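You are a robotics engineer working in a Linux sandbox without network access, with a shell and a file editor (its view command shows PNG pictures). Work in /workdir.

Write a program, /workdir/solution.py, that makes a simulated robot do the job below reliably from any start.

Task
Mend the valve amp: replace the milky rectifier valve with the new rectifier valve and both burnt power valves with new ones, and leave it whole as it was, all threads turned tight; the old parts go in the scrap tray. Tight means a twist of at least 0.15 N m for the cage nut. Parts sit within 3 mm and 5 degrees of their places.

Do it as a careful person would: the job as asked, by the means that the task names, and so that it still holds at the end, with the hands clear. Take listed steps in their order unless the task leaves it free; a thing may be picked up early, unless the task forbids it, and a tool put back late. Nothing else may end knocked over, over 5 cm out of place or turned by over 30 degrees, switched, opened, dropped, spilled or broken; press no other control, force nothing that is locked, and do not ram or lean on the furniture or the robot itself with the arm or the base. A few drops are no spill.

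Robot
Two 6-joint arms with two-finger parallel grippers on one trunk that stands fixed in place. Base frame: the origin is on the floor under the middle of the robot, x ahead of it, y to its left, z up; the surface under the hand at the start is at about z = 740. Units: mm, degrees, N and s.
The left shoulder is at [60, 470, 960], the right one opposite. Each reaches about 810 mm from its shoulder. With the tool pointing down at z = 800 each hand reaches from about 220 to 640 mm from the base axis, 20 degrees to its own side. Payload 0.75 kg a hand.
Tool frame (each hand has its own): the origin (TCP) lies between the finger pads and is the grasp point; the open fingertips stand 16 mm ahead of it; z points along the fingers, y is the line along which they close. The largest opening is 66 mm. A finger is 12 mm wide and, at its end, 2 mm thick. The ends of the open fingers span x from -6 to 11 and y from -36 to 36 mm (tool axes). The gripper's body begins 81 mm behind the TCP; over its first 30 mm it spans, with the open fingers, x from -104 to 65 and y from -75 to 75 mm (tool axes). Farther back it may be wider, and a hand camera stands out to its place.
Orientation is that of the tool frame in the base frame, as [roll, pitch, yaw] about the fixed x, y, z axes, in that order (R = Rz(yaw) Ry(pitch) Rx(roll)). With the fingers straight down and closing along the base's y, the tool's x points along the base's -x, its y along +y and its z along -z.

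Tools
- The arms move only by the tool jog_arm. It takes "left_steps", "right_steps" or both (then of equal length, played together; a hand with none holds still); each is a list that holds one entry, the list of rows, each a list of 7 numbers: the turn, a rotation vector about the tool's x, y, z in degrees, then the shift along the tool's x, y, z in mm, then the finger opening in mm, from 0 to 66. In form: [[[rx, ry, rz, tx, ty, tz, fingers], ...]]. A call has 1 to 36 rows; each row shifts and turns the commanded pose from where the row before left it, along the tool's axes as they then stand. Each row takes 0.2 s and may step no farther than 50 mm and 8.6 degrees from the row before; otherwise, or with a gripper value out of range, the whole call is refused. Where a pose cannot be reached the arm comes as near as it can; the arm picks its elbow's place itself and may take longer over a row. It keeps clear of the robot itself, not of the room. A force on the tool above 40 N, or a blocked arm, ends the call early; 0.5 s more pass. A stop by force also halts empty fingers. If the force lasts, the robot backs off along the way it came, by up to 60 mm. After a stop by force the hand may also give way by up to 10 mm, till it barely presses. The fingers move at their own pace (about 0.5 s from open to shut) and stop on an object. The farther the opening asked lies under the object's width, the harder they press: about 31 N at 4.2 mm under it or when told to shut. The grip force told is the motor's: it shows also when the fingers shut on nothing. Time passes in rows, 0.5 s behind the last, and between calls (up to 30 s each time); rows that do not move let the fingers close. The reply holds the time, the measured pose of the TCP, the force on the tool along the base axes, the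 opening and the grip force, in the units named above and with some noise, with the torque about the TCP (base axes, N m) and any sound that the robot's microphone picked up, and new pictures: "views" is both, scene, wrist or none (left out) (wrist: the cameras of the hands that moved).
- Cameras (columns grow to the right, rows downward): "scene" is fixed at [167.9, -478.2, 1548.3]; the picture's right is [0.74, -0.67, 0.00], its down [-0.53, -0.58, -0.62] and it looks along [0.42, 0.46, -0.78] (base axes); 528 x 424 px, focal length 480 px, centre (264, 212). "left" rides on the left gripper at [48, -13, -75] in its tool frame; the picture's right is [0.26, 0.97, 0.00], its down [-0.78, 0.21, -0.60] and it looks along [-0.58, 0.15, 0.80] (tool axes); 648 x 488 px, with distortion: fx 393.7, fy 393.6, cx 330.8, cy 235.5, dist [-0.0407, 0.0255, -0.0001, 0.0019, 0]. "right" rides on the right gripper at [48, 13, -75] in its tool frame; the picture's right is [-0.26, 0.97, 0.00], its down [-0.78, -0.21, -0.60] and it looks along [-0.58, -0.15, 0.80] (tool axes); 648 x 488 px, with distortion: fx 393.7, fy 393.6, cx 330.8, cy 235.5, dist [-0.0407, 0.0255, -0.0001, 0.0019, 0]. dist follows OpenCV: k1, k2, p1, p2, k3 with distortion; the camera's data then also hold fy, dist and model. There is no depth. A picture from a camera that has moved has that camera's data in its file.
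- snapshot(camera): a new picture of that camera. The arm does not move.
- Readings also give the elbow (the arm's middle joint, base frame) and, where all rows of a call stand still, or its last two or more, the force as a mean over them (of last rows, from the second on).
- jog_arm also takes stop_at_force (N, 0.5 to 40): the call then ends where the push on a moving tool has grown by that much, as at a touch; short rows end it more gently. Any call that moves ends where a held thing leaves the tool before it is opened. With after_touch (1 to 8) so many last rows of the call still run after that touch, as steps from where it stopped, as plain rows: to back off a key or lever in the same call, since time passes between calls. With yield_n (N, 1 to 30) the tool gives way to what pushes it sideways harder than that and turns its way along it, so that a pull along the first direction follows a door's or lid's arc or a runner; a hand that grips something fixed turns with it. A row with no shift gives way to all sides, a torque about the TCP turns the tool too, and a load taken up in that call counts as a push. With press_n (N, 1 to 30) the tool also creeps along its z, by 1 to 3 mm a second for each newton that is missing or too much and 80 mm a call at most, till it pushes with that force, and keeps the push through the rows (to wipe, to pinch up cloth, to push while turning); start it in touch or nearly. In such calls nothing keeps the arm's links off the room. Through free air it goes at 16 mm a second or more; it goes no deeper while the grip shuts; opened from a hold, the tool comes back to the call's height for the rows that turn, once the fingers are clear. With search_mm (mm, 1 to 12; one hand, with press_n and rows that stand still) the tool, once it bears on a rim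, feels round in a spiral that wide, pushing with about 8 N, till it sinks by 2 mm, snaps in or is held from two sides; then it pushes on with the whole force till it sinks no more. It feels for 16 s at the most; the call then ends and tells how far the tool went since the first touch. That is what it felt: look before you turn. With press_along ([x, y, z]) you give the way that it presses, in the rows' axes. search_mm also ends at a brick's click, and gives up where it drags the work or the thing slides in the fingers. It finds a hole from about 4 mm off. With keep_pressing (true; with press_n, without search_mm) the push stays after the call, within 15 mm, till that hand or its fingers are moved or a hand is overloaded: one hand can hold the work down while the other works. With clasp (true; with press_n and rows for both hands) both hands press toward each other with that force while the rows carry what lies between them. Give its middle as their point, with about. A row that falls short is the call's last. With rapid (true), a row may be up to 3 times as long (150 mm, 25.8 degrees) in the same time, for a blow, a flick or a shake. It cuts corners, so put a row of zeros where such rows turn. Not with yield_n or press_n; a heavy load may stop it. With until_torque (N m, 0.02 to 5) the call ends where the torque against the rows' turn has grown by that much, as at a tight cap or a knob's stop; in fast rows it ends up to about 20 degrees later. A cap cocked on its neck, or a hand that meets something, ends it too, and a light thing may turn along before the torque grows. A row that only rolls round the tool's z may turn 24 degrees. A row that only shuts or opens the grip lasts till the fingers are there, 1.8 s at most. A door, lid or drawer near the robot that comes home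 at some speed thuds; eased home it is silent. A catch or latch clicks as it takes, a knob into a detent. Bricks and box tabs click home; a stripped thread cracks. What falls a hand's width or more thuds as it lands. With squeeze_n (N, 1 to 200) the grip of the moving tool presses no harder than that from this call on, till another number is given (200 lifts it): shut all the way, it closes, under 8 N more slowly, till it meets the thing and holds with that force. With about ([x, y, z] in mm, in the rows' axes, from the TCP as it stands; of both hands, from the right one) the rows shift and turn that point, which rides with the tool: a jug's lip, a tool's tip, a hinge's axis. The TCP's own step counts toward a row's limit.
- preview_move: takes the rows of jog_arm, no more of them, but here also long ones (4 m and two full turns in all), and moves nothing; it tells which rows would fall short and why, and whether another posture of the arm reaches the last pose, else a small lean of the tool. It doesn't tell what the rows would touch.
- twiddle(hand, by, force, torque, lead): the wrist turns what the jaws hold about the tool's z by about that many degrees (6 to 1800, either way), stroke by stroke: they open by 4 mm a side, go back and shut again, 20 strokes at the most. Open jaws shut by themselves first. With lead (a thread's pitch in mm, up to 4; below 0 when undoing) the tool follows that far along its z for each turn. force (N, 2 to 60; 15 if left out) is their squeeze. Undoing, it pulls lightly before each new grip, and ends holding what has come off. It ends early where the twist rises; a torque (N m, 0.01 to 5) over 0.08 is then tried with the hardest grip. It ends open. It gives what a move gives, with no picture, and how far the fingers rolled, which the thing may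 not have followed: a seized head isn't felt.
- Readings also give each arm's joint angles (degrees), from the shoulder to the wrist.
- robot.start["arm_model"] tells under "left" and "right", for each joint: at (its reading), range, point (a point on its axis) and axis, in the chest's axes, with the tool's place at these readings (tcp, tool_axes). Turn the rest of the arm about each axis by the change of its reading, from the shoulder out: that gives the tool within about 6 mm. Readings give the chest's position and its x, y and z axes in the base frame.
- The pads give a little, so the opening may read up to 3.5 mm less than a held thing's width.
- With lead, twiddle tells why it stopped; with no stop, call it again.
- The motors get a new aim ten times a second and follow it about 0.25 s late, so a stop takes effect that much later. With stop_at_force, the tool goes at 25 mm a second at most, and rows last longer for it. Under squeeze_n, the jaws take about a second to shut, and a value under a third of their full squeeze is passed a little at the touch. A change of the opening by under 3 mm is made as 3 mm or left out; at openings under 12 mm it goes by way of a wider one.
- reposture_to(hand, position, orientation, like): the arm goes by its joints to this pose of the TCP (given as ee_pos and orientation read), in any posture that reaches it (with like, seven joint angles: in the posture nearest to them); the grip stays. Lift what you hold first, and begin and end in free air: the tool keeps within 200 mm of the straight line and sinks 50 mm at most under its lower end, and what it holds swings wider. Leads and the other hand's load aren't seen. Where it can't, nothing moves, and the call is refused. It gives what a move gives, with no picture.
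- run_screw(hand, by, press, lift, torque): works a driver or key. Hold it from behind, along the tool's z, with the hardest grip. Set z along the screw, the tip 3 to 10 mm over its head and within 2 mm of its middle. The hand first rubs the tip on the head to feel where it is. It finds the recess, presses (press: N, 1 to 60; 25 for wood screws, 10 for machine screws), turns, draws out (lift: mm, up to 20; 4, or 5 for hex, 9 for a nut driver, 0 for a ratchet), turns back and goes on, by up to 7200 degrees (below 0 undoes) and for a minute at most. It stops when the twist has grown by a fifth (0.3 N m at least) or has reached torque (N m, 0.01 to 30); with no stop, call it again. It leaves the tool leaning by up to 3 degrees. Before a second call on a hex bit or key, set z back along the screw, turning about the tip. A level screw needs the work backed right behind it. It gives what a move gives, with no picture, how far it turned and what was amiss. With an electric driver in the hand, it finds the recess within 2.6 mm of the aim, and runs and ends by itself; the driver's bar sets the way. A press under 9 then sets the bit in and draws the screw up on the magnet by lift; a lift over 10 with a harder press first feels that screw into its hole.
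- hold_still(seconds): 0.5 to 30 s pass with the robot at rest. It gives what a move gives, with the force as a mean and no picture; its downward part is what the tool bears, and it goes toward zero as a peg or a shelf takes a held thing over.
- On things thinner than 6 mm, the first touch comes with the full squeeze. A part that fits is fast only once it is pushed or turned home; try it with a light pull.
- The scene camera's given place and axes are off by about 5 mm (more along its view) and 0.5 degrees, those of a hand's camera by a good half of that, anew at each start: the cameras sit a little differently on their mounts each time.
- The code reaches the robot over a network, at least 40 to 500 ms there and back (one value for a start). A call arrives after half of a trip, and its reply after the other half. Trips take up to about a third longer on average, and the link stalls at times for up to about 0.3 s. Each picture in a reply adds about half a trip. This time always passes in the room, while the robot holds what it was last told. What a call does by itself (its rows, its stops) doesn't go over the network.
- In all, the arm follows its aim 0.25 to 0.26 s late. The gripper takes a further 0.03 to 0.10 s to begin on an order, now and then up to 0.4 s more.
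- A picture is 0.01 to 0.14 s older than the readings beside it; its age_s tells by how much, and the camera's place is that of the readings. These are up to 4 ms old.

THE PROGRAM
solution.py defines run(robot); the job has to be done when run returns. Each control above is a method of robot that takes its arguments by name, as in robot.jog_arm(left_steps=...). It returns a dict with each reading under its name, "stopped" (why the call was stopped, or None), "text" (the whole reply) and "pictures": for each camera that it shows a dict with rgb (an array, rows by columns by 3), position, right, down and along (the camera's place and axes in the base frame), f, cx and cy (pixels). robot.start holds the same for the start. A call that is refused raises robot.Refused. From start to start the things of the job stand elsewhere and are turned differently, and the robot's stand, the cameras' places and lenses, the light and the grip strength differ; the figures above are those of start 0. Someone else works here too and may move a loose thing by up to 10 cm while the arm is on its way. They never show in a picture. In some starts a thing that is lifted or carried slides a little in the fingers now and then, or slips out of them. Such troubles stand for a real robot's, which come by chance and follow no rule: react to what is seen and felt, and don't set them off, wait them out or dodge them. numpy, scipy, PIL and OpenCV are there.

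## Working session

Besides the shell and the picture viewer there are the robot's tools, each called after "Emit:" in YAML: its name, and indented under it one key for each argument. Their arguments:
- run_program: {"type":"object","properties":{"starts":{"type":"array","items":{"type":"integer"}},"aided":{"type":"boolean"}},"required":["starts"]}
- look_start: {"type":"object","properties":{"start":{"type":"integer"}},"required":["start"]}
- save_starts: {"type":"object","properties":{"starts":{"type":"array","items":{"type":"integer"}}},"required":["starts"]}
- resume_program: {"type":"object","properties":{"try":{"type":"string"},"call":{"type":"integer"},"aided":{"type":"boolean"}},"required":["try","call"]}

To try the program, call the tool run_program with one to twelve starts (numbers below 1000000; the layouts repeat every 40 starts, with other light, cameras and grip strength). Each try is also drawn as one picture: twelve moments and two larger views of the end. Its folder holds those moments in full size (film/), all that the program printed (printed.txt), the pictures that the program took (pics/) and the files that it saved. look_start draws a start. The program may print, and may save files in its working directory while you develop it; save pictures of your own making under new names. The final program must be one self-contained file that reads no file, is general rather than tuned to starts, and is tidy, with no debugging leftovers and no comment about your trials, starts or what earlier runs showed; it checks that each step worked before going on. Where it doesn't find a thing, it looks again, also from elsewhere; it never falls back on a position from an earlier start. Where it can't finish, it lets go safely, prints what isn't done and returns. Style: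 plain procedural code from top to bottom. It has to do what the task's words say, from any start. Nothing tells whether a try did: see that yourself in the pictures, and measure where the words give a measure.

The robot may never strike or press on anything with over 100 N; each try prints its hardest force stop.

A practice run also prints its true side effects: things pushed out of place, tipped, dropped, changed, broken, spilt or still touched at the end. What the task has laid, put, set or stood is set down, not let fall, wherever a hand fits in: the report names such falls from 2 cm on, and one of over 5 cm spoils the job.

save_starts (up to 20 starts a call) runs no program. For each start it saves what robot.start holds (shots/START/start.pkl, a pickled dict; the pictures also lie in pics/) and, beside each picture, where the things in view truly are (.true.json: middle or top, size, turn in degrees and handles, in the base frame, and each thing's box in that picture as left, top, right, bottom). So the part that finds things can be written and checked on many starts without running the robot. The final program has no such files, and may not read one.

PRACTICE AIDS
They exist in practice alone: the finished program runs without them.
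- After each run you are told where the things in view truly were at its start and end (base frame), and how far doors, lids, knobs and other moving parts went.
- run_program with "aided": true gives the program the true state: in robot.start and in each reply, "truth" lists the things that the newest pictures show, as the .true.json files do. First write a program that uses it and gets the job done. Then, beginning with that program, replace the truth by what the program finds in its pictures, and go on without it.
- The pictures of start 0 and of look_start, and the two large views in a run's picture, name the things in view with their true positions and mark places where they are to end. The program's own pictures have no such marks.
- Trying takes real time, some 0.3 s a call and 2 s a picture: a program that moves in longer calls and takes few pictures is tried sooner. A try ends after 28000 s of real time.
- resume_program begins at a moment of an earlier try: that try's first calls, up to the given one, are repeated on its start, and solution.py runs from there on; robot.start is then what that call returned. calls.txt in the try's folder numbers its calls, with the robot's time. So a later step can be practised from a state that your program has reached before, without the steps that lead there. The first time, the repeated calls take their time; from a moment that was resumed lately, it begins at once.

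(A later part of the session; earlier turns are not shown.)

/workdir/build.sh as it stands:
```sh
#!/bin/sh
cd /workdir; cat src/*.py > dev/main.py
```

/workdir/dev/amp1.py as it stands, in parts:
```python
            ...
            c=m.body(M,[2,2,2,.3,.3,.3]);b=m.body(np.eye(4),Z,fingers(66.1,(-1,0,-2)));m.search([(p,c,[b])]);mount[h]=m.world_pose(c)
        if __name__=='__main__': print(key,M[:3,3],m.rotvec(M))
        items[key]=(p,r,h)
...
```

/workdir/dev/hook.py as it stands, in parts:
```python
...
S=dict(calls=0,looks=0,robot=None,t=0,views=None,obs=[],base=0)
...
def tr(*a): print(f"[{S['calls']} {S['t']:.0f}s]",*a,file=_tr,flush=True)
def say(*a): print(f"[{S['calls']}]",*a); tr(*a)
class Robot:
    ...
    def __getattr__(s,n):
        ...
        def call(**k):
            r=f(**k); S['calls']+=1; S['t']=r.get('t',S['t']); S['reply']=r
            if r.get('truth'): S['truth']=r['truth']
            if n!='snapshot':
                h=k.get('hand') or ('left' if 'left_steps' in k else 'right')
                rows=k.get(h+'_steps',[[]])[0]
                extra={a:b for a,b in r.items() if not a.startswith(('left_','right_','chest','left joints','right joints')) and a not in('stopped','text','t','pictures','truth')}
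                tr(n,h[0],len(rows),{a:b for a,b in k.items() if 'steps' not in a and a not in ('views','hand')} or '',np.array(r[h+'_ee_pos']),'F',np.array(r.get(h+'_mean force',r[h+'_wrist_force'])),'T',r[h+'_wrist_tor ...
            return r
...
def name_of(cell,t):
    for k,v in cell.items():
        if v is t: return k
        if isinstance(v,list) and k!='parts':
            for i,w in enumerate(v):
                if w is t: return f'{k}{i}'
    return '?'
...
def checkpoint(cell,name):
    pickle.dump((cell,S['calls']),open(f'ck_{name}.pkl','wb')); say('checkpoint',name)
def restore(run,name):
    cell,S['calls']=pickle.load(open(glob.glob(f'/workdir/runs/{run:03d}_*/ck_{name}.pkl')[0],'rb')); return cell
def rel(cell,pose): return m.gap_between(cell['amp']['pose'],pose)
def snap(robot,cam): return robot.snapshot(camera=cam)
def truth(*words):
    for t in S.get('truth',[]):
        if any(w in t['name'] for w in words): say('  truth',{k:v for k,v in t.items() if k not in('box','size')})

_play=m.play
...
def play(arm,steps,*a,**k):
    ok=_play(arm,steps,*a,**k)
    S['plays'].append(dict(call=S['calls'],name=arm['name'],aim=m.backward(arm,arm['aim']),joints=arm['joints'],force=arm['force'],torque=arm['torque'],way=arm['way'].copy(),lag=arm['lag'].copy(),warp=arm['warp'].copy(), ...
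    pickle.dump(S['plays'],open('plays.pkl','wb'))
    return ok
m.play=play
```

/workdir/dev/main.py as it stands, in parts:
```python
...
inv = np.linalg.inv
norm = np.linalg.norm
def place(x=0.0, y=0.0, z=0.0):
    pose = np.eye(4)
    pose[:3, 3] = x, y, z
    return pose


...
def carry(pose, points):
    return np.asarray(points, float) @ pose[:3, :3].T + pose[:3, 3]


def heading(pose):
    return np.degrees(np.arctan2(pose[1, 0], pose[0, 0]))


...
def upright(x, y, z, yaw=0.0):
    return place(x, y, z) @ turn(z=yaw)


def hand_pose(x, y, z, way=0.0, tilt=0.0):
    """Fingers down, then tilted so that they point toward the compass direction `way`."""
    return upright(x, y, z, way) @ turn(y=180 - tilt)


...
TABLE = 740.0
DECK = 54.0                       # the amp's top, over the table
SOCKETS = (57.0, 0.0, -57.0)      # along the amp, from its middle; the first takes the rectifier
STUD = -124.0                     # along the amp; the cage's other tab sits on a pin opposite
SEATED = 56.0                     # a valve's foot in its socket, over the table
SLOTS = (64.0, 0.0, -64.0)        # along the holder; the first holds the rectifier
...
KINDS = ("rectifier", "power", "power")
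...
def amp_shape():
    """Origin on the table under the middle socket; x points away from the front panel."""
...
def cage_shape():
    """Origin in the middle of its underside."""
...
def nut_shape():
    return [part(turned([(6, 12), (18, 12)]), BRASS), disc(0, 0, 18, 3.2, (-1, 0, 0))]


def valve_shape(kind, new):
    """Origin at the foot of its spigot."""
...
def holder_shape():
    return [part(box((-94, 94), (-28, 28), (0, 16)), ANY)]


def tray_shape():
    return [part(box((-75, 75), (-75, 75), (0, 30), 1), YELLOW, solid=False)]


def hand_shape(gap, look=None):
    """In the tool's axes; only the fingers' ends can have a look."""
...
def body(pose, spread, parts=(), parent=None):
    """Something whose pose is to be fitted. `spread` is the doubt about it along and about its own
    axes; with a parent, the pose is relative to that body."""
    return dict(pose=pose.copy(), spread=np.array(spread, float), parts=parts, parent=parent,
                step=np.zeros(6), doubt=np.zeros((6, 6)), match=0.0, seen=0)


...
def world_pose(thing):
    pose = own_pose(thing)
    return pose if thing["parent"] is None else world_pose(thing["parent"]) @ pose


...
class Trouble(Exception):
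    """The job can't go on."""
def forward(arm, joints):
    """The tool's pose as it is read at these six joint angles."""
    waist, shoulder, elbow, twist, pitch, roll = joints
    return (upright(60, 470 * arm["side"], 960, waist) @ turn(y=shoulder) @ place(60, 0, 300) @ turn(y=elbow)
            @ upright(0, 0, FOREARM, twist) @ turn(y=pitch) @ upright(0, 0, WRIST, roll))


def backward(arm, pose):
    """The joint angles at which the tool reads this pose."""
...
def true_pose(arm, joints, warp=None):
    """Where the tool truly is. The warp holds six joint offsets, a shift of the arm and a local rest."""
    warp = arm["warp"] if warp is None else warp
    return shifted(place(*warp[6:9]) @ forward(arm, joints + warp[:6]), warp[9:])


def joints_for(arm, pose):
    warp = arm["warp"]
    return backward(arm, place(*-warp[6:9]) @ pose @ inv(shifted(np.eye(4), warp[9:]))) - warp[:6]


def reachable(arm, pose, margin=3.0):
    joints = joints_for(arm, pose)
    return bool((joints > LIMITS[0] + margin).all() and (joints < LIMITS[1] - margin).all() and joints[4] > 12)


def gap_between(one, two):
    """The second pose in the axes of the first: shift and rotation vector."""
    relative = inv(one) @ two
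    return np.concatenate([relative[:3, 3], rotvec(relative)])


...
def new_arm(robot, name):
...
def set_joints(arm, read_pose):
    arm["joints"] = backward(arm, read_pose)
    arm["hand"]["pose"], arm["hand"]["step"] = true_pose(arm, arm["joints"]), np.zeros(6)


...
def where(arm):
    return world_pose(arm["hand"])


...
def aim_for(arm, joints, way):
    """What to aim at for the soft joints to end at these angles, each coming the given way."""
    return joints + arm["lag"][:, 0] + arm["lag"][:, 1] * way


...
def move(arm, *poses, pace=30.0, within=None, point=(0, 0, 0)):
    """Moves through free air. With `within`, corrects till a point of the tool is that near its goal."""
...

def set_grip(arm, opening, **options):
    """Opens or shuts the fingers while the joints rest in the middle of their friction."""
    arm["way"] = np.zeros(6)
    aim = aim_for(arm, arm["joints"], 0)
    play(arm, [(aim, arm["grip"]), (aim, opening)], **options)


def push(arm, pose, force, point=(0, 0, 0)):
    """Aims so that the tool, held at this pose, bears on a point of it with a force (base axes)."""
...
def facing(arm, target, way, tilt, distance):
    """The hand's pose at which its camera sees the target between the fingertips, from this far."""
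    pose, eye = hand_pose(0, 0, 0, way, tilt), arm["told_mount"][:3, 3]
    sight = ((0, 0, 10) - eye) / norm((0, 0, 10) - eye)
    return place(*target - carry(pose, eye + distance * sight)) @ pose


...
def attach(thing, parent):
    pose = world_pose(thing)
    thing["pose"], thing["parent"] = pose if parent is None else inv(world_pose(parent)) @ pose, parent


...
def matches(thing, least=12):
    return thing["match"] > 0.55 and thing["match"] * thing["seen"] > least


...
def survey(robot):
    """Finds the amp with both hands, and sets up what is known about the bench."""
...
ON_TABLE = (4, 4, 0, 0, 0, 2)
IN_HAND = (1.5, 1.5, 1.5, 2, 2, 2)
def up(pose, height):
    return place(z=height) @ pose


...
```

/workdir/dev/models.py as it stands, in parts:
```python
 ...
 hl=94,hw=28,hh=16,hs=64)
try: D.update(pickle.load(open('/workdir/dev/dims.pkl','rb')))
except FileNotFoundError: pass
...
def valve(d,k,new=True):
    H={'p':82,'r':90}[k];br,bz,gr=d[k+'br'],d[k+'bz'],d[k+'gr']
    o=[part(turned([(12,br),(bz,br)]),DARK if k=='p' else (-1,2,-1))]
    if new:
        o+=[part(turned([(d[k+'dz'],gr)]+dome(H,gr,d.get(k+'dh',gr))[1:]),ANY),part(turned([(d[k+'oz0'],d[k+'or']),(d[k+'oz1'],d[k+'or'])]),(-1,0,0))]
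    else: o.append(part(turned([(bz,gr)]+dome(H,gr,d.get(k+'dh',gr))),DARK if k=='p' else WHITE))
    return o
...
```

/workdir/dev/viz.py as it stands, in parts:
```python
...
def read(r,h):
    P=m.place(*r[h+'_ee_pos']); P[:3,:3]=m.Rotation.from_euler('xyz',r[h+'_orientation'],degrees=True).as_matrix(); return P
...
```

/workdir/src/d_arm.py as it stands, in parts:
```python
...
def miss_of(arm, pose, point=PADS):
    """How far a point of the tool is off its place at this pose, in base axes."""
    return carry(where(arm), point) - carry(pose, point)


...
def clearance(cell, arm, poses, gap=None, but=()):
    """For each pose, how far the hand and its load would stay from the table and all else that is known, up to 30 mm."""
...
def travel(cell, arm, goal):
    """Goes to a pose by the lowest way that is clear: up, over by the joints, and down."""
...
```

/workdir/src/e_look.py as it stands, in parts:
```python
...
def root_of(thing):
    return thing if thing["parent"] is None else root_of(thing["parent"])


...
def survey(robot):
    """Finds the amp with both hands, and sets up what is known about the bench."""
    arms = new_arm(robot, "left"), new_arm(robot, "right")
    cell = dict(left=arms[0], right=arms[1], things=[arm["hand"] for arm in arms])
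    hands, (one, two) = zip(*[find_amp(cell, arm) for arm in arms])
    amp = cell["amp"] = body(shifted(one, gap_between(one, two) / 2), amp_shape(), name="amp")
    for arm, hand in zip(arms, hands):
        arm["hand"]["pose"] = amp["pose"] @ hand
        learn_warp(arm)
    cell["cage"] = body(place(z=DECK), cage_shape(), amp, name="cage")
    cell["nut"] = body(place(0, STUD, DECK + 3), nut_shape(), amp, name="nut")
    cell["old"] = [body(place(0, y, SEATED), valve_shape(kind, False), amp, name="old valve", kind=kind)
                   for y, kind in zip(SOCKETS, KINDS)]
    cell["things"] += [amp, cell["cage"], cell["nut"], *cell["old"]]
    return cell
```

```bash
cd /workdir; cat > src/f_job.py <<'E'


# ---------------------------------------------------------------- handling things

def bearing(arm, pose):
    """The compass direction from an arm's shoulder to a place."""
    return np.degrees(np.arctan2(pose[1, 3] - 470 * arm["side"], pose[0, 3] - 60))


def park(cell, arm):
    travel(cell, arm, hand_pose(290, 330 * arm["side"], 1050, -30 * arm["side"], 10))


def find(cell, arm, thing, yaws=range(-40, 41, 5), reach=140):
    """Looks for a thing on the table around where it should be, and again from elsewhere."""
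    for x, y, aside in ((0, 0, 0), (-70, 0, -30), (0, 90, 25), (0, -90, -25), (70, 0, 30)):
        middle = place(x, y, 30) @ thing["pose"]
        lookout = facing(arm, middle[:3, 3], bearing(arm, middle) + aside, 0, 380)
        if reachable(arm, lookout):
            travel(cell, arm, lookout)
            if look(cell, [arm], [(thing, ON_TABLE)], reach, yaws):
                return
    raise Trouble(f"the {thing['name']} wasn't found")


def sight(cell, arm, thing):
    """Looks at a thing from nearby. Tells whether it is still about where it was."""
    root = root_of(thing)
    return look(cell, [arm], [] if root is cell["amp"] else [(root, ON_TABLE)]) and matches(thing)


def grip_at(height, way, tilt):
    """A hand's pose, in a thing's axes, that has the pads on its upright axis."""
    return hand_pose(0, 0, height, way, tilt) @ inv(place(*PADS))


def choose_grip(cell, arm, thing, grips, opening):
    """The first of these grips on a thing that is within reach and clear of all else."""
    for room in (5, 1):
        for grip in grips:
            pose = world_pose(thing) @ grip
            poses = [pose, pose @ place(z=-35), pose @ place(z=-70), up(pose, 50)]
            if all(reachable(arm, pose) for pose in poses) and clearance(cell, arm, poses, opening, [thing]).min() > room:
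                return grip
    raise Trouble(f"the {thing['name']} can't be reached")


def approach(cell, arm, thing, grips, opening):
    """Brings the open fingers around a thing, by sight. Gives the grip that it chose."""
    for _ in range(3):
        grip = choose_grip(cell, arm, thing, grips, opening)
        travel(cell, arm, world_pose(thing) @ grip @ place(z=-70))
        if sight(cell, arm, thing):
            move(arm, world_pose(thing) @ grip @ place(z=-35), within=3)
            if sight(cell, arm, thing):
                set_grip(arm, opening)
                move(arm, world_pose(thing) @ grip, pace=10, within=1.3)
                return grip
            move(arm, where(arm) @ place(z=-40))
        find(cell, arm, root_of(thing))
    raise Trouble(f"the {thing['name']} isn't in its place")


def grasp(arm, thing, width):
    set_grip(arm, 0)
    if not width - 5 < arm["gap"] < width + 2:
        raise Trouble(f"the fingers missed the {thing['name']}")
    attach(thing, arm["hand"], held=True)
    arm["load"] = thing


def release(arm, parent=None, slack=16):
    """Lets go of the load and backs away from it."""
    if arm["load"] is not None:
        attach(arm["load"], parent)
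    arm["load"] = None
    set_grip(arm, min(arm["gap"] + slack, 66))
    move(arm, up(where(arm) @ place(z=-45), 25), pace=12)
    set_grip(arm, 66)


def set_aside(cell, arm, spot):
    """Stands the load on the table."""
    thing = arm["load"]
    travel(cell, arm, up(spot, 40) @ inv(thing["pose"]))
    look(cell, [arm], [(thing, IN_HAND)])
    move(arm, up(spot, 12) @ inv(thing["pose"]), within=4)
    lower(arm, spot @ inv(thing["pose"]))
    release(arm)
    thing["pose"] = upright(*thing["pose"][:2, 3], TABLE, heading(thing["pose"]))
    if not sight(cell, arm, thing):
        find(cell, arm, thing)


def mate(cell, arms, home, depth):
    """Lines the first arm's load up over its home on the amp, by sight, and feels it onto what guides it there.
    `depth` is how far above its home it first touches."""
    arm, thing = arms[0], arms[0]["load"]

    def goal(height, x=0.0, y=0.0):
        return place(x, y, height) @ cell["amp"]["pose"] @ home @ inv(thing["pose"])

    for height in (depth + 14, depth + 5, depth + 5, depth + 5, depth + 5):
        move(arm, goal(height), pace=10, within=3.0 if height > depth + 5 else 1.0, point=thing["pose"][:3, 3])
        seen = look(cell, arms, [(thing, IN_HAND)])
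        print("  miss", seen, gap_between(cell["amp"]["pose"] @ home, world_pose(thing)))
        if seen and height == depth + 5 and norm(miss_of(arm, goal(height), thing["pose"][:3, 3])[:2]) < 1.2:
            break
    for radius in (0, 0, 1.5, 2.5, 3.5):
        angles = np.radians(np.arange(0, 541, 30)) if radius else ()
        ring = [goal(depth - 2, radius * np.cos(a), radius * np.sin(a)) for a in angles]
        push(arm, [goal(depth - 2), *ring, goal(depth - 2)], -3, thing["pose"][:3, 3])
        print("  sink", radius, gap_between(cell["amp"]["pose"] @ home, world_pose(thing)), arm["force"])
        if miss_of(arm, goal(depth), thing["pose"][:3, 3])[2] < -2.5:
            return goal(0)
    raise Trouble(f"the {thing['name']} didn't go on")


# ---------------------------------------------------------------- the job

NUT_GRIP = hand_pose(0, 0, 11, 90, 15) @ place(-2, 0, -10)
CAGE_GRIP = grip_at(112, 90, 40)
NUT_HOME, CAGE_HOME = place(0, STUD, DECK + 3), place(z=DECK)


def twirl(arm, pose, way, strokes):
    """Turns the nut by strokes of the wrist; way 1 tightens. The hand ends open."""
    aim, half = aim_for(arm, joints_for(arm, pose)), np.eye(6)[5] * 30 * way
    stroke = [(aim - half, 33), (aim - half, 33), (aim - half, 0), (aim + half, 0), (aim + half, 0), (aim + half, 33)]
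    play(arm, stroke * strokes + [(aim, 33)])


def take_nut_off(cell):
    right, nut = cell["right"], cell["nut"]
    approach(cell, right, nut, [NUT_GRIP], 36)
    for turns in range(1, 13):
        twirl(right, world_pose(nut) @ NUT_GRIP, -1, 8)
        nut["pose"] = up(nut["pose"], 1)
        set_grip(right, 0)
        if pull(right, 5, 7):
            break
        set_grip(right, 33)
        move(right, world_pose(nut) @ NUT_GRIP, within=1.5)
    else:
        raise Trouble("the nut doesn't come off")
    nut.update(pose=inv(NUT_GRIP), parent=right["hand"], held=True)
    right["load"] = nut
    move(right, up(where(right), 25), pace=10)
    set_aside(cell, right, cell["amp"]["pose"] @ place(-130, -60, 0))


def take_cage_off(cell):
    right, cage = cell["right"], cell["cage"]
    approach(cell, right, cage, [CAGE_GRIP], 40)
    grasp(right, cage, 14.5)
    if not pull(right, 15, 15):
        raise Trouble("the cage is held fast")
    for height in (45, 110):
        move(right, cell["amp"]["pose"] @ up(CAGE_HOME, height) @ inv(cage["pose"]), pace=10, within=4)
    set_aside(cell, right, cell["amp"]["pose"] @ place(-230, 0, 0))


def scrap(cell, valve, offset):
    left, tray, kind = cell["left"], cell["tray"], valve["kind"]
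    way = bearing(left, world_pose(valve)) - heading(world_pose(valve))
    approach(cell, left, valve, [grip_at(kind["height"] - 26, way, tilt) for tilt in (42, 46, 50, 54)], 50)
    grasp(left, valve, 2 * kind["glass"])
    if not pull(left, 14, 32):
        raise Trouble("an old valve sticks in its socket")
    move(left, up(where(left), 20), pace=10)

    def lay():
        pose = hand_pose(0, 0, 0, 180, -40)
        middle, base = carry(pose @ valve["pose"], [(0, 0, kind["height"] / 2), (0, 0, 12)])
        return tray["pose"] @ place(-middle[0], offset - middle[1], 4 + kind["base"] - base[2]) @ pose

    travel(cell, left, up(lay(), 70))
    print("tray", look(cell, [left], [(tray, ON_TABLE), (valve, IN_HAND)], 120, range(-40, 41, 5)))
    move(left, up(lay(), 40), up(lay(), 14), pace=15, within=3)
    lower(left, lay())
    set_grip(left, left["gap"] + 9)
    attach(valve, tray)
    left["load"] = None
    move(left, up(where(left), 60), pace=15)
    set_grip(left, 66)
    move(left, up(where(left), 50))
    print("laid", look(cell, [left], [(tray, ON_TABLE), (valve, (6, 6, 4, 6, 6, 0))]))


def fit_valve(cell, valve, socket):
    left, right, kind = cell["left"], cell["right"], valve["kind"]
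    home = place(0, socket, SEATED)
    travel(cell, left, facing(left, carry(cell["amp"]["pose"] @ home, (0, 0, 25)), -50, 15, 280))
    approach(cell, right, valve, [grip_at(kind["height"] - 26, way, tilt) for way in (55, 65, 45) for tilt in (30, 36)], 48)
    grasp(right, valve, 2 * kind["glass"])
    if not pull(right, 14, 15):
        raise Trouble("a new valve sticks in the holder")
    move(right, up(where(right), 20), pace=10)
    travel(cell, right, cell["amp"]["pose"] @ up(home, 40) @ inv(valve["pose"]))
    goal = mate(cell, [right, left], home, 12)
    for force in (6, 12, 18, 24, 30):
        push(right, [goal], -force)
        print("  press", force, gap_between(cell["amp"]["pose"] @ home, world_pose(valve)), right["force"])
        if miss_of(right, goal)[2] < 1 and right["force"][2] > 15:
            break
    release(right, cell["amp"])
    print("seated", look(cell, [right, left], [(valve, (1, 1, 3, 2, 2, 0))]), gap_between(home, valve["pose"]))
    valve["pose"] = home


def put_cage_on(cell):
    left, right, cage = cell["left"], cell["right"], cell["cage"]
    approach(cell, right, cage, [CAGE_GRIP], 40)
    grasp(right, cage, 14.5)
    move(right, up(where(right), 30), pace=10)
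    travel(cell, right, cell["amp"]["pose"] @ up(CAGE_HOME, 112) @ inv(cage["pose"]))
    travel(cell, left, facing(left, carry(cell["amp"]["pose"], (0, 50, 110)), -35, 15, 330))
    for height in (105, 60):
        look(cell, [right, left], [(cage, IN_HAND)])
        move(right, cell["amp"]["pose"] @ up(CAGE_HOME, height) @ inv(cage["pose"]), pace=10, within=2.5)
    cell["stop"]("cagehover")
    goal = mate(cell, [right, left], CAGE_HOME, 14)
    lower(right, goal)
    release(right, cell["amp"])
    print("cage", look(cell, [right, left], [(cage, (2, 2, 3, 2, 2, 1))]), gap_between(CAGE_HOME, cage["pose"]))
E
python3 - <<'E'
s=open('dev/hook.py').read()
s=s.replace('''    for k,v in cell.items():
        if v is t: return k
        if isinstance(v,list) and k!='parts':''','''    for k,v in cell.items():
        if v is t: return k
        if isinstance(v,list) and k!='things':''')
s=s.replace('''    ok=_play(arm,steps,*a,**k)
    S['plays'].append(dict(call=S['calls'],name=arm['name'],aim=m.backward(arm,arm['aim']),joints=arm['joints'],force=arm['force'],torque=arm['torque'],way=arm['way'].copy(),lag=arm['lag'].copy(),warp=arm['warp'].copy(),ok=ok,caller=sys._getframe(1).f_code.co_name))
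    pickle.dump(S['plays'],open('plays.pkl','wb'))
    return ok''','''    S['why']=stack()
    _play(arm,steps,*a,**k)
    S['plays'].append(dict(call=S['calls'],name=arm['name'],aim=m.backward(arm,arm['aim']),steps=steps[-3:],joints=arm['joints'],force=arm['force'],torque=arm['torque'],lag=arm['lag'].copy(),warp=arm['warp'].copy(),caller=S['why']))
    pickle.dump(S['plays'],open('plays.pkl','wb'))
def stack():
    f=sys._getframe(2); n=[]
    while f and f.f_code.co_filename.endswith('main.py'): n.append(f.f_code.co_name); f=f.f_back
    return '<'.join([x for x in n if x!='follow'][:2])''')
s=s.replace("tr(n,h[0],len(rows),","tr(S.get('why') if n=='jog_arm' else n,h[0],len(rows),").replace(",'T',r[h+'_wrist_torque'],'gap',r[h+'_finger_gap'],r[h+'_finger_force'],",",'Tz',r[h+'_wrist_torque'][2],'gap',r[h+'_finger_gap'],")
s=s.replace('''    pickle.dump((cell,S['calls']),open''','''    pickle.dump(({k:v for k,v in cell.items() if k!='stop'},S['calls']),open''')
s=s.replace('''    cell,S['calls']=pickle.load(open(glob.glob(f'/workdir/runs/{run:03d}_*/ck_{name}.pkl')[0],'rb')); return cell''','''    cell,S['calls']=pickle.load(open(glob.glob(f'/workdir/runs/{run:03d}_*/ck_{name}.pkl')[0],'rb'))
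    for t in cell['things']:
        if 'kind' in t: t['kind']=m.RECTIFIER if t['kind']['height']>85 else m.POWER
    return cell''')
s=s.replace("say('  truth',{k:v for k,v in t.items() if k not in('box','size')})","tr('  truth',t['name'],t.get('centre',t.get('top')),t.get('yaw'),t.get('tilt'))")
open('dev/hook.py','w').write(s)
E
./build.sh; cat > solution.py <<'E'
import sys; sys.path.insert(0,'/workdir/dev')
import hook; from hook import say,checkpoint,rel,truth
from main import *
def run(robot):
    robot=hook.Robot(robot)
    cell=survey(robot); A=cell['amp']['pose']; R=cell['right']; L=cell['left']
    cell['stop']=lambda n: checkpoint(cell,n)
    checkpoint(cell,'survey')
    tray=cell['tray']=body(A@place(0,300,0),tray_shape(),name='tray')
    holder=cell['holder']=body(A@place(-20,-260,0),holder_shape(),name='holder')
    cell['new']=[body(place(x,0,4),valve_shape(k,True),holder,name='new valve',kind=k) for x,k in zip(SLOTS,KINDS)]
    cell['things']+=[tray,holder,*cell['new']]
    find(cell,L,tray); find(cell,R,holder); say(rel(cell,tray['pose']),rel(cell,holder['pose']))
    park(cell,L)
    take_nut_off(cell); checkpoint(cell,'nutoff')
    take_cage_off(cell); park(cell,R); checkpoint(cell,'cageoff')
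    for v,o in zip(cell['old'],(37,0,-37)): scrap(cell,v,o)
    checkpoint(cell,'oldout')
    for i,(v,y) in enumerate(zip(cell['new'],SOCKETS)): fit_valve(cell,v,y); checkpoint(cell,f'new{i}')
    park(cell,L)
    put_cage_on(cell); checkpoint(cell,'cageon')
E
cat > dev/dry.py <<'E'
"""kinematic dry run of the job: ideal arms, looks always succeed"""
import sys,pickle,time; sys.path.insert(0,'/workdir/dev')
import main as m; from main import *
np.set_printoptions(precision=0,suppress=True,linewidth=200)
def dry_cell(hx=-17,hy=-252,hyaw=13,start=0,warp=None):
    class R: pass
    r=R(); r.start=pickle.load(open(f'/workdir/shots/{start}/start.pkl','rb'))
    arms=new_arm(r,'left'),new_arm(r,'right')
    cell=dict(left=arms[0],right=arms[1],things=[a['hand'] for a in arms],stop=lambda n:None)
    amp=cell['amp']=body(place(501,-50,740),amp_shape(),name='amp')
    cell["cage"] = body(place(z=DECK), cage_shape(), amp, name="cage")
    cell["nut"] = body(place(0, STUD, DECK + 3), nut_shape(), amp, name="nut")
    cell["old"] = [body(place(0, y, SEATED), valve_shape(kind, False), amp, name="old valve", kind=kind) for y, kind in zip(SOCKETS, KINDS)]
    A=amp['pose']; tray=cell['tray']=body(A@place(36,280,0),tray_shape(),name='tray')
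    holder=cell['holder']=body(A@upright(hx,hy,0,hyaw),holder_shape(),name='holder')
    cell['new']=[body(place(x,0,4),valve_shape(k,True),holder,name='new valve',kind=k) for x,k in zip(SLOTS,KINDS)]
    cell["things"] += [amp, cell["cage"], cell["nut"], *cell["old"],tray,holder,*cell['new']]
    for a in arms:
        a['lag']*=0
        if warp is not None: a['warp'][:9]=warp.normal(size=9)*([2.5]*6+[6,6,3]); set_joints(a,forward(a,a['joints']))
    return cell
LOG=[]
def play(arm,steps,rest=2,**k):
    f=sys._getframe(1); n=[]
    while f and f.f_code.co_filename.endswith('main.py'): n.append(f.f_code.co_name); f=f.f_back
    poses=[true_pose(arm,j) for j,_ in steps]
    c=clearance(CELL[0],arm,poses).min() if CHECK else 0
    set_joints(arm,forward(arm,steps[-1][0])); arm['aim']=forward(arm,steps[-1][0]); arm['grip']=steps[-1][1]
    arm['gap']=max(steps[-1][1],WIDTH[0]); arm['hand']['parts']=hand_shape(arm['gap']); arm['force']=np.zeros(3)
    LOG.append(f"{arm['name'][0]} {'<'.join(x for x in n if x!='follow')} n={len(steps)} top={max(p[2,3] for p in poses):.0f} {where(arm)[:3,3]} q{arm['joints']} c={c:.0f}")
def look(cell,arms,loose=(),*a,**k):
    for t in cell['things']: t['match'],t['seen']=1,100
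    return True
_grasp=m.grasp
def grasp(arm,t,w): WIDTH[0]=w-1; _grasp(arm,t,w)
def pull(arm,h,most): move(arm,up(where(arm),h)); return True
def lower(arm,pose,most=15): move(arm,pose)
WIDTH=[23]; CELL=[None]; CHECK=True
m.play=play; m.look=look; m.grasp=grasp; m.pull=pull; m.lower=lower; m.learn_lag=lambda *a:None; m.print=lambda *a:None
if __name__=='__main__':
    cell=CELL[0]=dry_cell(); L,R=cell['left'],cell['right']; t=time.time()
    try:
        find(cell,L,cell['tray']); find(cell,R,cell['holder']); park(cell,L); take_nut_off(cell); take_cage_off(cell); park(cell,R)
        for v,o in zip(cell['old'],(37,0,-37)): scrap(cell,v,o)
        for v,y in zip(cell['new'],SOCKETS): fit_valve(cell,v,y)
        park(cell,L); put_cage_on(cell)
    finally:
        print('\n'.join(l for l in LOG if 'travel' in l or ('c=-' in l and 'set_grip' not in l and 'push' not in l))); print(time.time()-t)
E
python3 dev/dry.py
```

```text
l travel<find n=17 top=1091 [ 397.  260. 1024.] q[-32.   7.  87.  -0.  85.  -5.] c=30
r travel<find n=15 top=1110 [ 342. -321. 1022.] q[ 28.  -7. 105.  -0.  82.   6.] c=30
l travel<park n=15 top=1051 [ 290.  330. 1050.] q[-32. -24. 116.   0.  78.  -2.] c=30
r travel<approach<take_nut_off n=20 top=1022 [ 501. -193.  886.] q[ 27.  33.  77.  15.  64. -69.] c=30
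r move n=5 top=823 [ 501. -175.  823.] q[ 29.  39.  78.  16.  56. -69.] c=-0
r travel<set_aside<take_nut_off n=19 top=950 [ 371. -111.  801.] q[ 45.  31.  99.  16.  41. -57.] c=24
r travel<approach<take_cage_off n=16 top=968 [501. -97. 968.] q[ 29.  32.  70.  39.  63. -75.] c=30
r travel<set_aside<take_cage_off n=22 top=1036 [271. -52. 900.] q[ 54.  12. 116.  54.  28. -80.] c=21
r travel<park n=21 top=1050 [ 290. -330. 1050.] q[ 32. -24. 116.  -0.  78.   2.] c=30
l travel<approach<scrap n=20 top=1050 [467.  43. 921.] q[-46.  26.  90.   0.  22.  -0.] c=30
l travel<scrap n=28 top=903 [510. 267. 843.] q[-32.  23. 113.  68.  22.  87.] c=21
l move<scrap n=9 top=833 [510. 267. 787.] q[-32.  31. 113.  90.  20.  64.] c=-10
l move n=5 top=773 [510. 267. 773.] q[-32.  34. 113.  96.  20.  58.] c=-14
l travel<approach<scrap n=25 top=912 [469. -12. 912.] q[-50.  35.  77.   0.  26.  -0.] c=30
l travel<scrap n=29 top=924 [514. 230. 840.] q[-36.  27. 107.  63.  25.  90.] c=27
l move<scrap n=8 top=825 [514. 230. 784.] q[-36.  35. 107.  80.  23.  71.] c=-10
l move n=5 top=770 [514. 230. 770.] q[-36.  37. 107.  85.  23.  66.] c=-14
l move<scrap n=9 top=830 [514. 230. 830.] q[-36.  28. 107.  66.  25.  87.] c=-3
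l travel<approach<scrap n=24 top=909 [468. -64. 909.] q[-53.  42.  67.  -0.  25.   0.] c=30
l travel<scrap n=29 top=924 [514. 193. 837.] q[-40.  30. 101.  59.  29.  91.] c=22
l move<scrap n=9 top=827 [514. 193. 781.] q[-40.  38. 101.  72.  26.  76.] c=-10
l move n=5 top=767 [514. 193. 767.] q[-40.  40. 101.  76.  25.  72.] c=-14
l move<scrap n=9 top=827 [514. 193. 827.] q[-40.  32. 101.  61.  28.  89.] c=-3
l travel<fit_valve n=24 top=960 [400.  92. 960.] q[-48.  21.  81.  -1.  62.   2.] c=30
r travel<approach<fit_valve n=21 top=1050 [ 533. -321.  878.] q[  7.  25.  96.  35.  49. -82.] c=30
r travel<fit_valve n=20 top=939 [500.   6. 909.] q[ 46.  45.  55.   6.  51. -12.] c=22
r move<release<fit_valve n=10 top=874 [477. -25. 874.] q[ 45.  42.  64.   6.  52. -12.] c=-1
l travel<fit_valve n=10 top=961 [400.  35. 960.] q[-52.  30.  67.   1.  68.  -2.] c=9
r travel<approach<fit_valve n=20 top=874 [ 471. -335.  869.] q[  6.  16. 113.  40.  43. -89.] c=9
r travel<fit_valve n=19 top=901 [500. -51. 901.] q[ 41.  36.  72.  10.  43. -19.] c=21
l travel<fit_valve n=12 top=961 [400. -22. 960.] q[-56.  42.  45.   2.  77.  -6.] c=12
r travel<approach<fit_valve n=20 top=872 [ 408. -350.  869.] q[  5.   7. 127.  44.  40. -96.] c=11
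r travel<fit_valve n=18 top=902 [ 500. -108.  901.] q[ 36.  29.  84.  15.  39. -28.] c=22
l travel<park n=24 top=1063 [ 290.  330. 1050.] q[-32. -24. 116.   0.  78.  -2.] c=30
r travel<approach<put_cage_on n=17 top=914 [271. -97. 914.] q[ 49.   5. 123.  55.  31. -84.] c=19
r travel<put_cage_on n=22 top=1038 [ 501.  -52. 1026.] q[ 33.  37.  50.  34.  72. -62.] c=23
l travel<put_cage_on n=18 top=1058 [ 349.   70. 1025.] q[-56.  17.  75.   6.  74. -22.] c=30
r move n=5 top=914 [501. -52. 914.] q[ 33.  40.  66.  40.  57. -74.] c=-2
7.798472166061401
```

```bash
cd /workdir; python3 - <<'E'
s=open('src/f_job.py').read()
a='''    travel(cell, left, facing(left, carry(cell["amp"]["pose"] @ home, (0, 0, 25)), -50, 15, 280))
'''
s=s.replace(a,'').replace('''    travel(cell, right, cell["amp"]["pose"] @ up(home, 40)''',a+'''    travel(cell, right, cell["amp"]["pose"] @ up(home, 40)''')
open('src/f_job.py','w').write(s)
E
./build.sh; python3 dev/dry.py | grep fit_valve
```

```text
r travel<approach<fit_valve n=21 top=1050 [ 533. -321.  878.] q[  7.  25.  96.  35.  49. -82.] c=30
l travel<fit_valve n=24 top=960 [400.  92. 960.] q[-48.  21.  81.  -1.  62.   2.] c=30
r travel<fit_valve n=20 top=939 [500.   6. 909.] q[ 46.  45.  55.   6.  51. -12.] c=22
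r move<release<fit_valve n=10 top=874 [477. -25. 874.] q[ 45.  42.  64.   6.  52. -12.] c=-1
r travel<approach<fit_valve n=20 top=874 [ 471. -335.  869.] q[  6.  16. 113.  40.  43. -89.] c=24
l travel<fit_valve n=10 top=961 [400.  35. 960.] q[-52.  30.  67.   1.  68.  -2.] c=30
r travel<fit_valve n=19 top=901 [500. -51. 901.] q[ 41.  36.  72.  10.  43. -19.] c=21
r travel<approach<fit_valve n=20 top=872 [ 408. -350.  869.] q[  5.   7. 127.  44.  40. -96.] c=27
l travel<fit_valve n=12 top=961 [400. -22. 960.] q[-56.  42.  45.   2.  77.  -6.] c=30
r travel<fit_valve n=18 top=902 [ 500. -108.  901.] q[ 36.  29.  84.  15.  39. -28.] c=22
```

Emit:
run_program:
  starts: [2,3]
  aided: true

```text
start 2: the program crashed; ended at 735 s after 305 calls; force stops 0; side effects: none; picture: runs/020_start2/film.png
truly, at the start (base frame, mm): valve cage middle [501.0, -50.0, 854.0], turned -90.0 degrees; new rectifier valve middle [530.0, -298.0, 789.0], turned -85.0 degrees; new power valve middle [466.0, -304.0, 785.0], turned -85.0 degrees; new power valve middle [403.0, -309.0, 785.0], turned -85.0 degrees; cage nut middle [501.0, -174.0, 806.0], turned -90.0 degrees; milky rectifier valve middle [501.0, 7.0, 841.0], turned -90.0 degrees; burnt power valve middle [501.0, -50.0, 837.0], turned -90.0 degrees; burnt power valve middle [501.0, -107.0, 837.0], turned -90.0 degrees; scrap tray top [537.0, 230.0, 744.0], turned -90.0 degrees; valve holder middle [466.0, -304.0, 748.0], turned -85.0 degrees; valve amplifier middle [540.0, -50.0, 800.0], turned -90.0 degrees
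truly, at the end (base frame, mm): valve cage middle [273.0, -47.0, 800.0], turned -90.0 degrees; new rectifier valve middle [501.0, 7.0, 841.0], turned -90.0 degrees; new power valve middle [501.0, -50.0, 838.0], turned -91.0 degrees; new power valve middle [500.0, -107.0, 838.0], turned -90.0 degrees; cage nut middle [372.0, -109.0, 749.0], turned -86.0 degrees; milky rectifier valve middle [539.0, 268.0, 761.0], turned 77.0 degrees; burnt power valve middle [537.0, 229.0, 759.0], turned 75.0 degrees; burnt power valve middle [536.0, 189.0, 759.0], turned 88.0 degrees; scrap tray top [536.0, 228.0, 744.0], turned -89.0 degrees; power plug middle [310.0, 515.0, 746.0], turned 80.0 degrees; power plug middle [310.0, 555.0, 746.0], turned -60.0 degrees; power lead middle [409.0, 535.0, 743.0]; power plug middle [310.0, 590.0, 746.0], turned 80.0 degrees; scrap tray middle [536.0, 228.0, 755.0], turned -89.0 degrees; power plug middle [310.0, 630.0, 746.0], turned -60.0 degrees; power lead middle [409.0, 610.0, 743.0]
[4] checkpoint survey
[8] [ 33.6 283.5   0.    0.    0.    0.5] [ -34.7 -253.6    0.     0.     0.     4.6]
[13] look failed in sight
[77] checkpoint nutoff
[104] look failed in sight
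[107] checkpoint cageoff
tray True
laid True
tray True
laid True
tray True
laid True
[184] checkpoint oldout
  miss True [-0.9  0.9 24.6  0.1 -0.3 -0.6]
  miss True [ 1.2  0.1 17.6 -0.1 -0.5 -0.2]
  miss True [-0.3  0.6 17.5  0.1  0.1 -0.1]
  sink 0 [-1.  -0.6  3.6 -0.3  0.2 -0.2] [2.9 3.4 1.2]
  press 6 [ 0.7  1.3  1.2  0.2 -0.3 -0.1] [-1.  -1.  12.8]
  press 12 [ 0.9  1.4  1.1  0.3 -0.4 -0.1] [ 2.4  3.  17.9]
  press 18 [ 0.1  1.   0.2  0.1 -0.3 -0.1] [ 0.3  0.8 20.6]
seated True [ 0.   0.4  0.2  0.2 -0.2 -0.1]
[218] checkpoint new0
  miss True [ 1.5 -2.3 23.  -0.5  0.3  0.2]
  miss True [ 1.1  0.5 16.4  0.1  0.  -0. ]
  miss True [ 0.3  0.4 16.8 -0.1  0.1  0. ]
  sink 0 [-0.5 -1.   6.4 -0.4  0.1 -0. ] [2.5 2.3 1.5]
  press 6 [ 1.   0.5  0.8  0.2 -0.3 -0.1] [-0.8 -0.8 14.5]
  press 12 [ 0.9  0.2  0.8  0.1 -0.3  0.2] [ 2.2  2.2 16.6]
seated True [ 0.5  0.1  1.   0.3 -0.1  0.2]
[253] checkpoint new1
  miss True [ 0.2 -0.8 23.8 -0.4 -0.1  0.1]
  miss True [ 0.7  1.  16.   0.  -0.2 -0.1]
  miss True [ 0.9 -0.1 16.8  0.   0.2 -0.3]
  sink 0 [-1.7 -1.2  6.1 -0.4  0.4  0.2] [0.1 0.1 0.9]
  press 6 [-0.8 -0.4  1.2  0.   0.2  0.3] [-2.6 -2.4 10.9]
  press 12 [-0.2  0.1  1.   0.3 -0.  -0. ] [-1.8 -1.5 15.2]
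  press 18 [-0.3  0.   0.8  0.2 -0.   0. ] [-0.  -0.1 19.8]
seated True [ 0.   0.   1.   0.3 -0.2  0. ]
[292] checkpoint new2
[295] look failed in sight
[299] look failed in sight
[303] look failed in sight
Traceback (most recent call last):
  File "solution.py", line 21, in run
    put_cage_on(cell); checkpoint(cell,'cageon')
    ~~~~~~~~~~~^^^^^^
  File "/workdir/dev/main.py", line 1087, in put_cage_on
    approach(cell, right, cage, [CAGE_GRIP], 40)
    ~~~~~~~~^^^^^^^^^^^^^^^^^^^^^^^^^^^^^^^^^^^^
  File "/workdir/dev/main.py", line 935, in approach
    raise Trouble(f"the {thing['name']} isn't in its place")
main.Trouble: the cage isn't in its place

start 3: the program ran to its end; ended at 894 s after 382 calls; force stops 0; side effects: none; picture: runs/020_start3/film.png
truly, at the start (base frame, mm): valve cage middle [501.0, -50.0, 854.0], turned -90.0 degrees; new rectifier valve middle [508.0, -266.0, 789.0], turned -79.0 degrees; new power valve middle [445.0, -279.0, 785.0], turned -79.0 degrees; new power valve middle [382.0, -291.0, 785.0], turned -79.0 degrees; cage nut middle [501.0, -174.0, 806.0], turned -90.0 degrees; milky rectifier valve middle [501.0, 7.0, 841.0], turned -90.0 degrees; burnt power valve middle [501.0, -50.0, 837.0], turned -90.0 degrees; burnt power valve middle [501.0, -107.0, 837.0], turned -90.0 degrees; scrap tray top [537.0, 230.0, 744.0], turned -90.0 degrees; valve holder middle [445.0, -279.0, 748.0], turned -79.0 degrees; valve amplifier middle [540.0, -50.0, 800.0], turned -90.0 degrees; scrap tray middle [537.0, 230.0, 755.0], turned -90.0 degrees
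truly, at the end (base frame, mm): valve cage middle [501.0, -50.0, 854.0], turned -90.0 degrees; new rectifier valve middle [501.0, 7.0, 841.0], turned -91.0 degrees; new power valve middle [500.0, -50.0, 838.0], turned -91.0 degrees; new power valve middle [500.0, -107.0, 838.0], turned -90.0 degrees; cage nut middle [370.0, -108.0, 749.0], turned 174.0 degrees; milky rectifier valve middle [537.0, 272.0, 761.0], turned 77.0 degrees; burnt power valve middle [538.0, 232.0, 759.0], turned 79.0 degrees; burnt power valve middle [535.0, 192.0, 759.0], turned 87.0 degrees; scrap tray top [537.0, 230.0, 744.0], turned -90.0 degrees; valve amplifier middle [539.0, -50.0, 800.0], turned -90.0 degrees; valve holder middle [463.0, -274.0, 748.0], turned -79.0 degrees; leaflet middle [778.0, 8.0, 873.0], turned -82.0 degrees; scrap tray middle [537.0, 230.0, 755.0], turned -90.0 degrees
[4] checkpoint survey
[8] [ 36.3 279.1   0.    0.    0.    0.2] [ -54.8 -229.     0.     0.     0.    11.1]
[89] checkpoint nutoff
[127] checkpoint cageoff
tray True
laid True
tray True
laid True
[203] look failed in scrap
tray False
laid True
[211] checkpoint oldout
  miss True [ 2.3 -0.  29.   0.2 -0.7 -0.4]
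  miss True [-1.6  0.7 18.1  0.2  0.3  0.3]
  miss True [-0.9  0.4 16.2  0.   0.2 -0.5]
  sink 0 [-1.4 -2.1  3.4 -0.3  0.2  0.2] [0.5 0.6 1. ]
  press 6 [ 1.4  0.   1.3  0.3 -0.4 -0. ] [-0.1 -0.2 11.4]
  press 12 [ 1.  -0.3  1.1  0.  -0.2  0.2] [ 1.   0.8 14.7]
  press 18 [ 0.9 -0.5  0.2  0.3 -0.4 -0. ] [ 2.6  2.8 21. ]
seated True [ 0.  -0.2  0.  -0.3 -0.1 -0. ]
[248] checkpoint new0
  miss True [-1.1 -2.3 25.1 -0.8  0.3 -0. ]
  miss True [-1.1  0.8 17.4  0.   0.1  0.2]
  miss True [-0.8  0.3 17.2  0.1  0.1  0. ]
  sink 0 [-0.1 -1.4  6.4 -0.2  0.   0. ] [1.8 1.2 1.6]
  press 6 [ 0.4 -1.1  1.   0.  -0.1  0.3] [-1.4 -1.7  8.6]
  press 12 [ 0.5 -1.3  0.6 -0.1 -0.1  0. ] [ 0.5 -0.2 15.7]
seated True [-0.1 -0.3  0.9 -0.2 -0.2  0. ]
[285] checkpoint new1
  miss True [ 1.8 -1.5 25.3 -0.4 -0.6 -0.6]
  miss True [-1.1  0.3 17.4 -0.2  0.2  0.2]
  sink 0 [ 0.5 -1.2  8.6 -0.4 -0.2 -0. ] [-0.2 -0.1  2.9]
  press 6 [ 1.3 -0.5  0.9 -0.1 -0.1  0.1] [-0.8 -1.5 10.4]
  press 12 [ 1.4 -0.5  0.7 -0.1 -0.2 -0.2] [ 0.1 -0.3 16.9]
seated True [ 0.5 -0.2  0.7  0.  -0.3 -0.2]
[316] checkpoint new2
[342] checkpoint cagehover
  miss True [-1.1  1.3 30.3  0.3  0.1  0.2]
  miss True [-1.2  0.1 18.8  0.1  0.1  0.1]
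  miss True [-1.9 -0.7 19.6 -0.1  0.2  0.2]
  miss True [-2.4  0.1 19.1  0.1  0.3  0.2]
  miss True [-0.4  1.2 21.7 -0.   0.  -0.1]
  sink 0 [-1.4 -0.8  6.8 -0.3  0.3  0.1] [-0.5  0.6 -0.3]
cage True [-0.1  0.4  0.6 -0.2 -0.5 -0.3]
[382] checkpoint cageon
```

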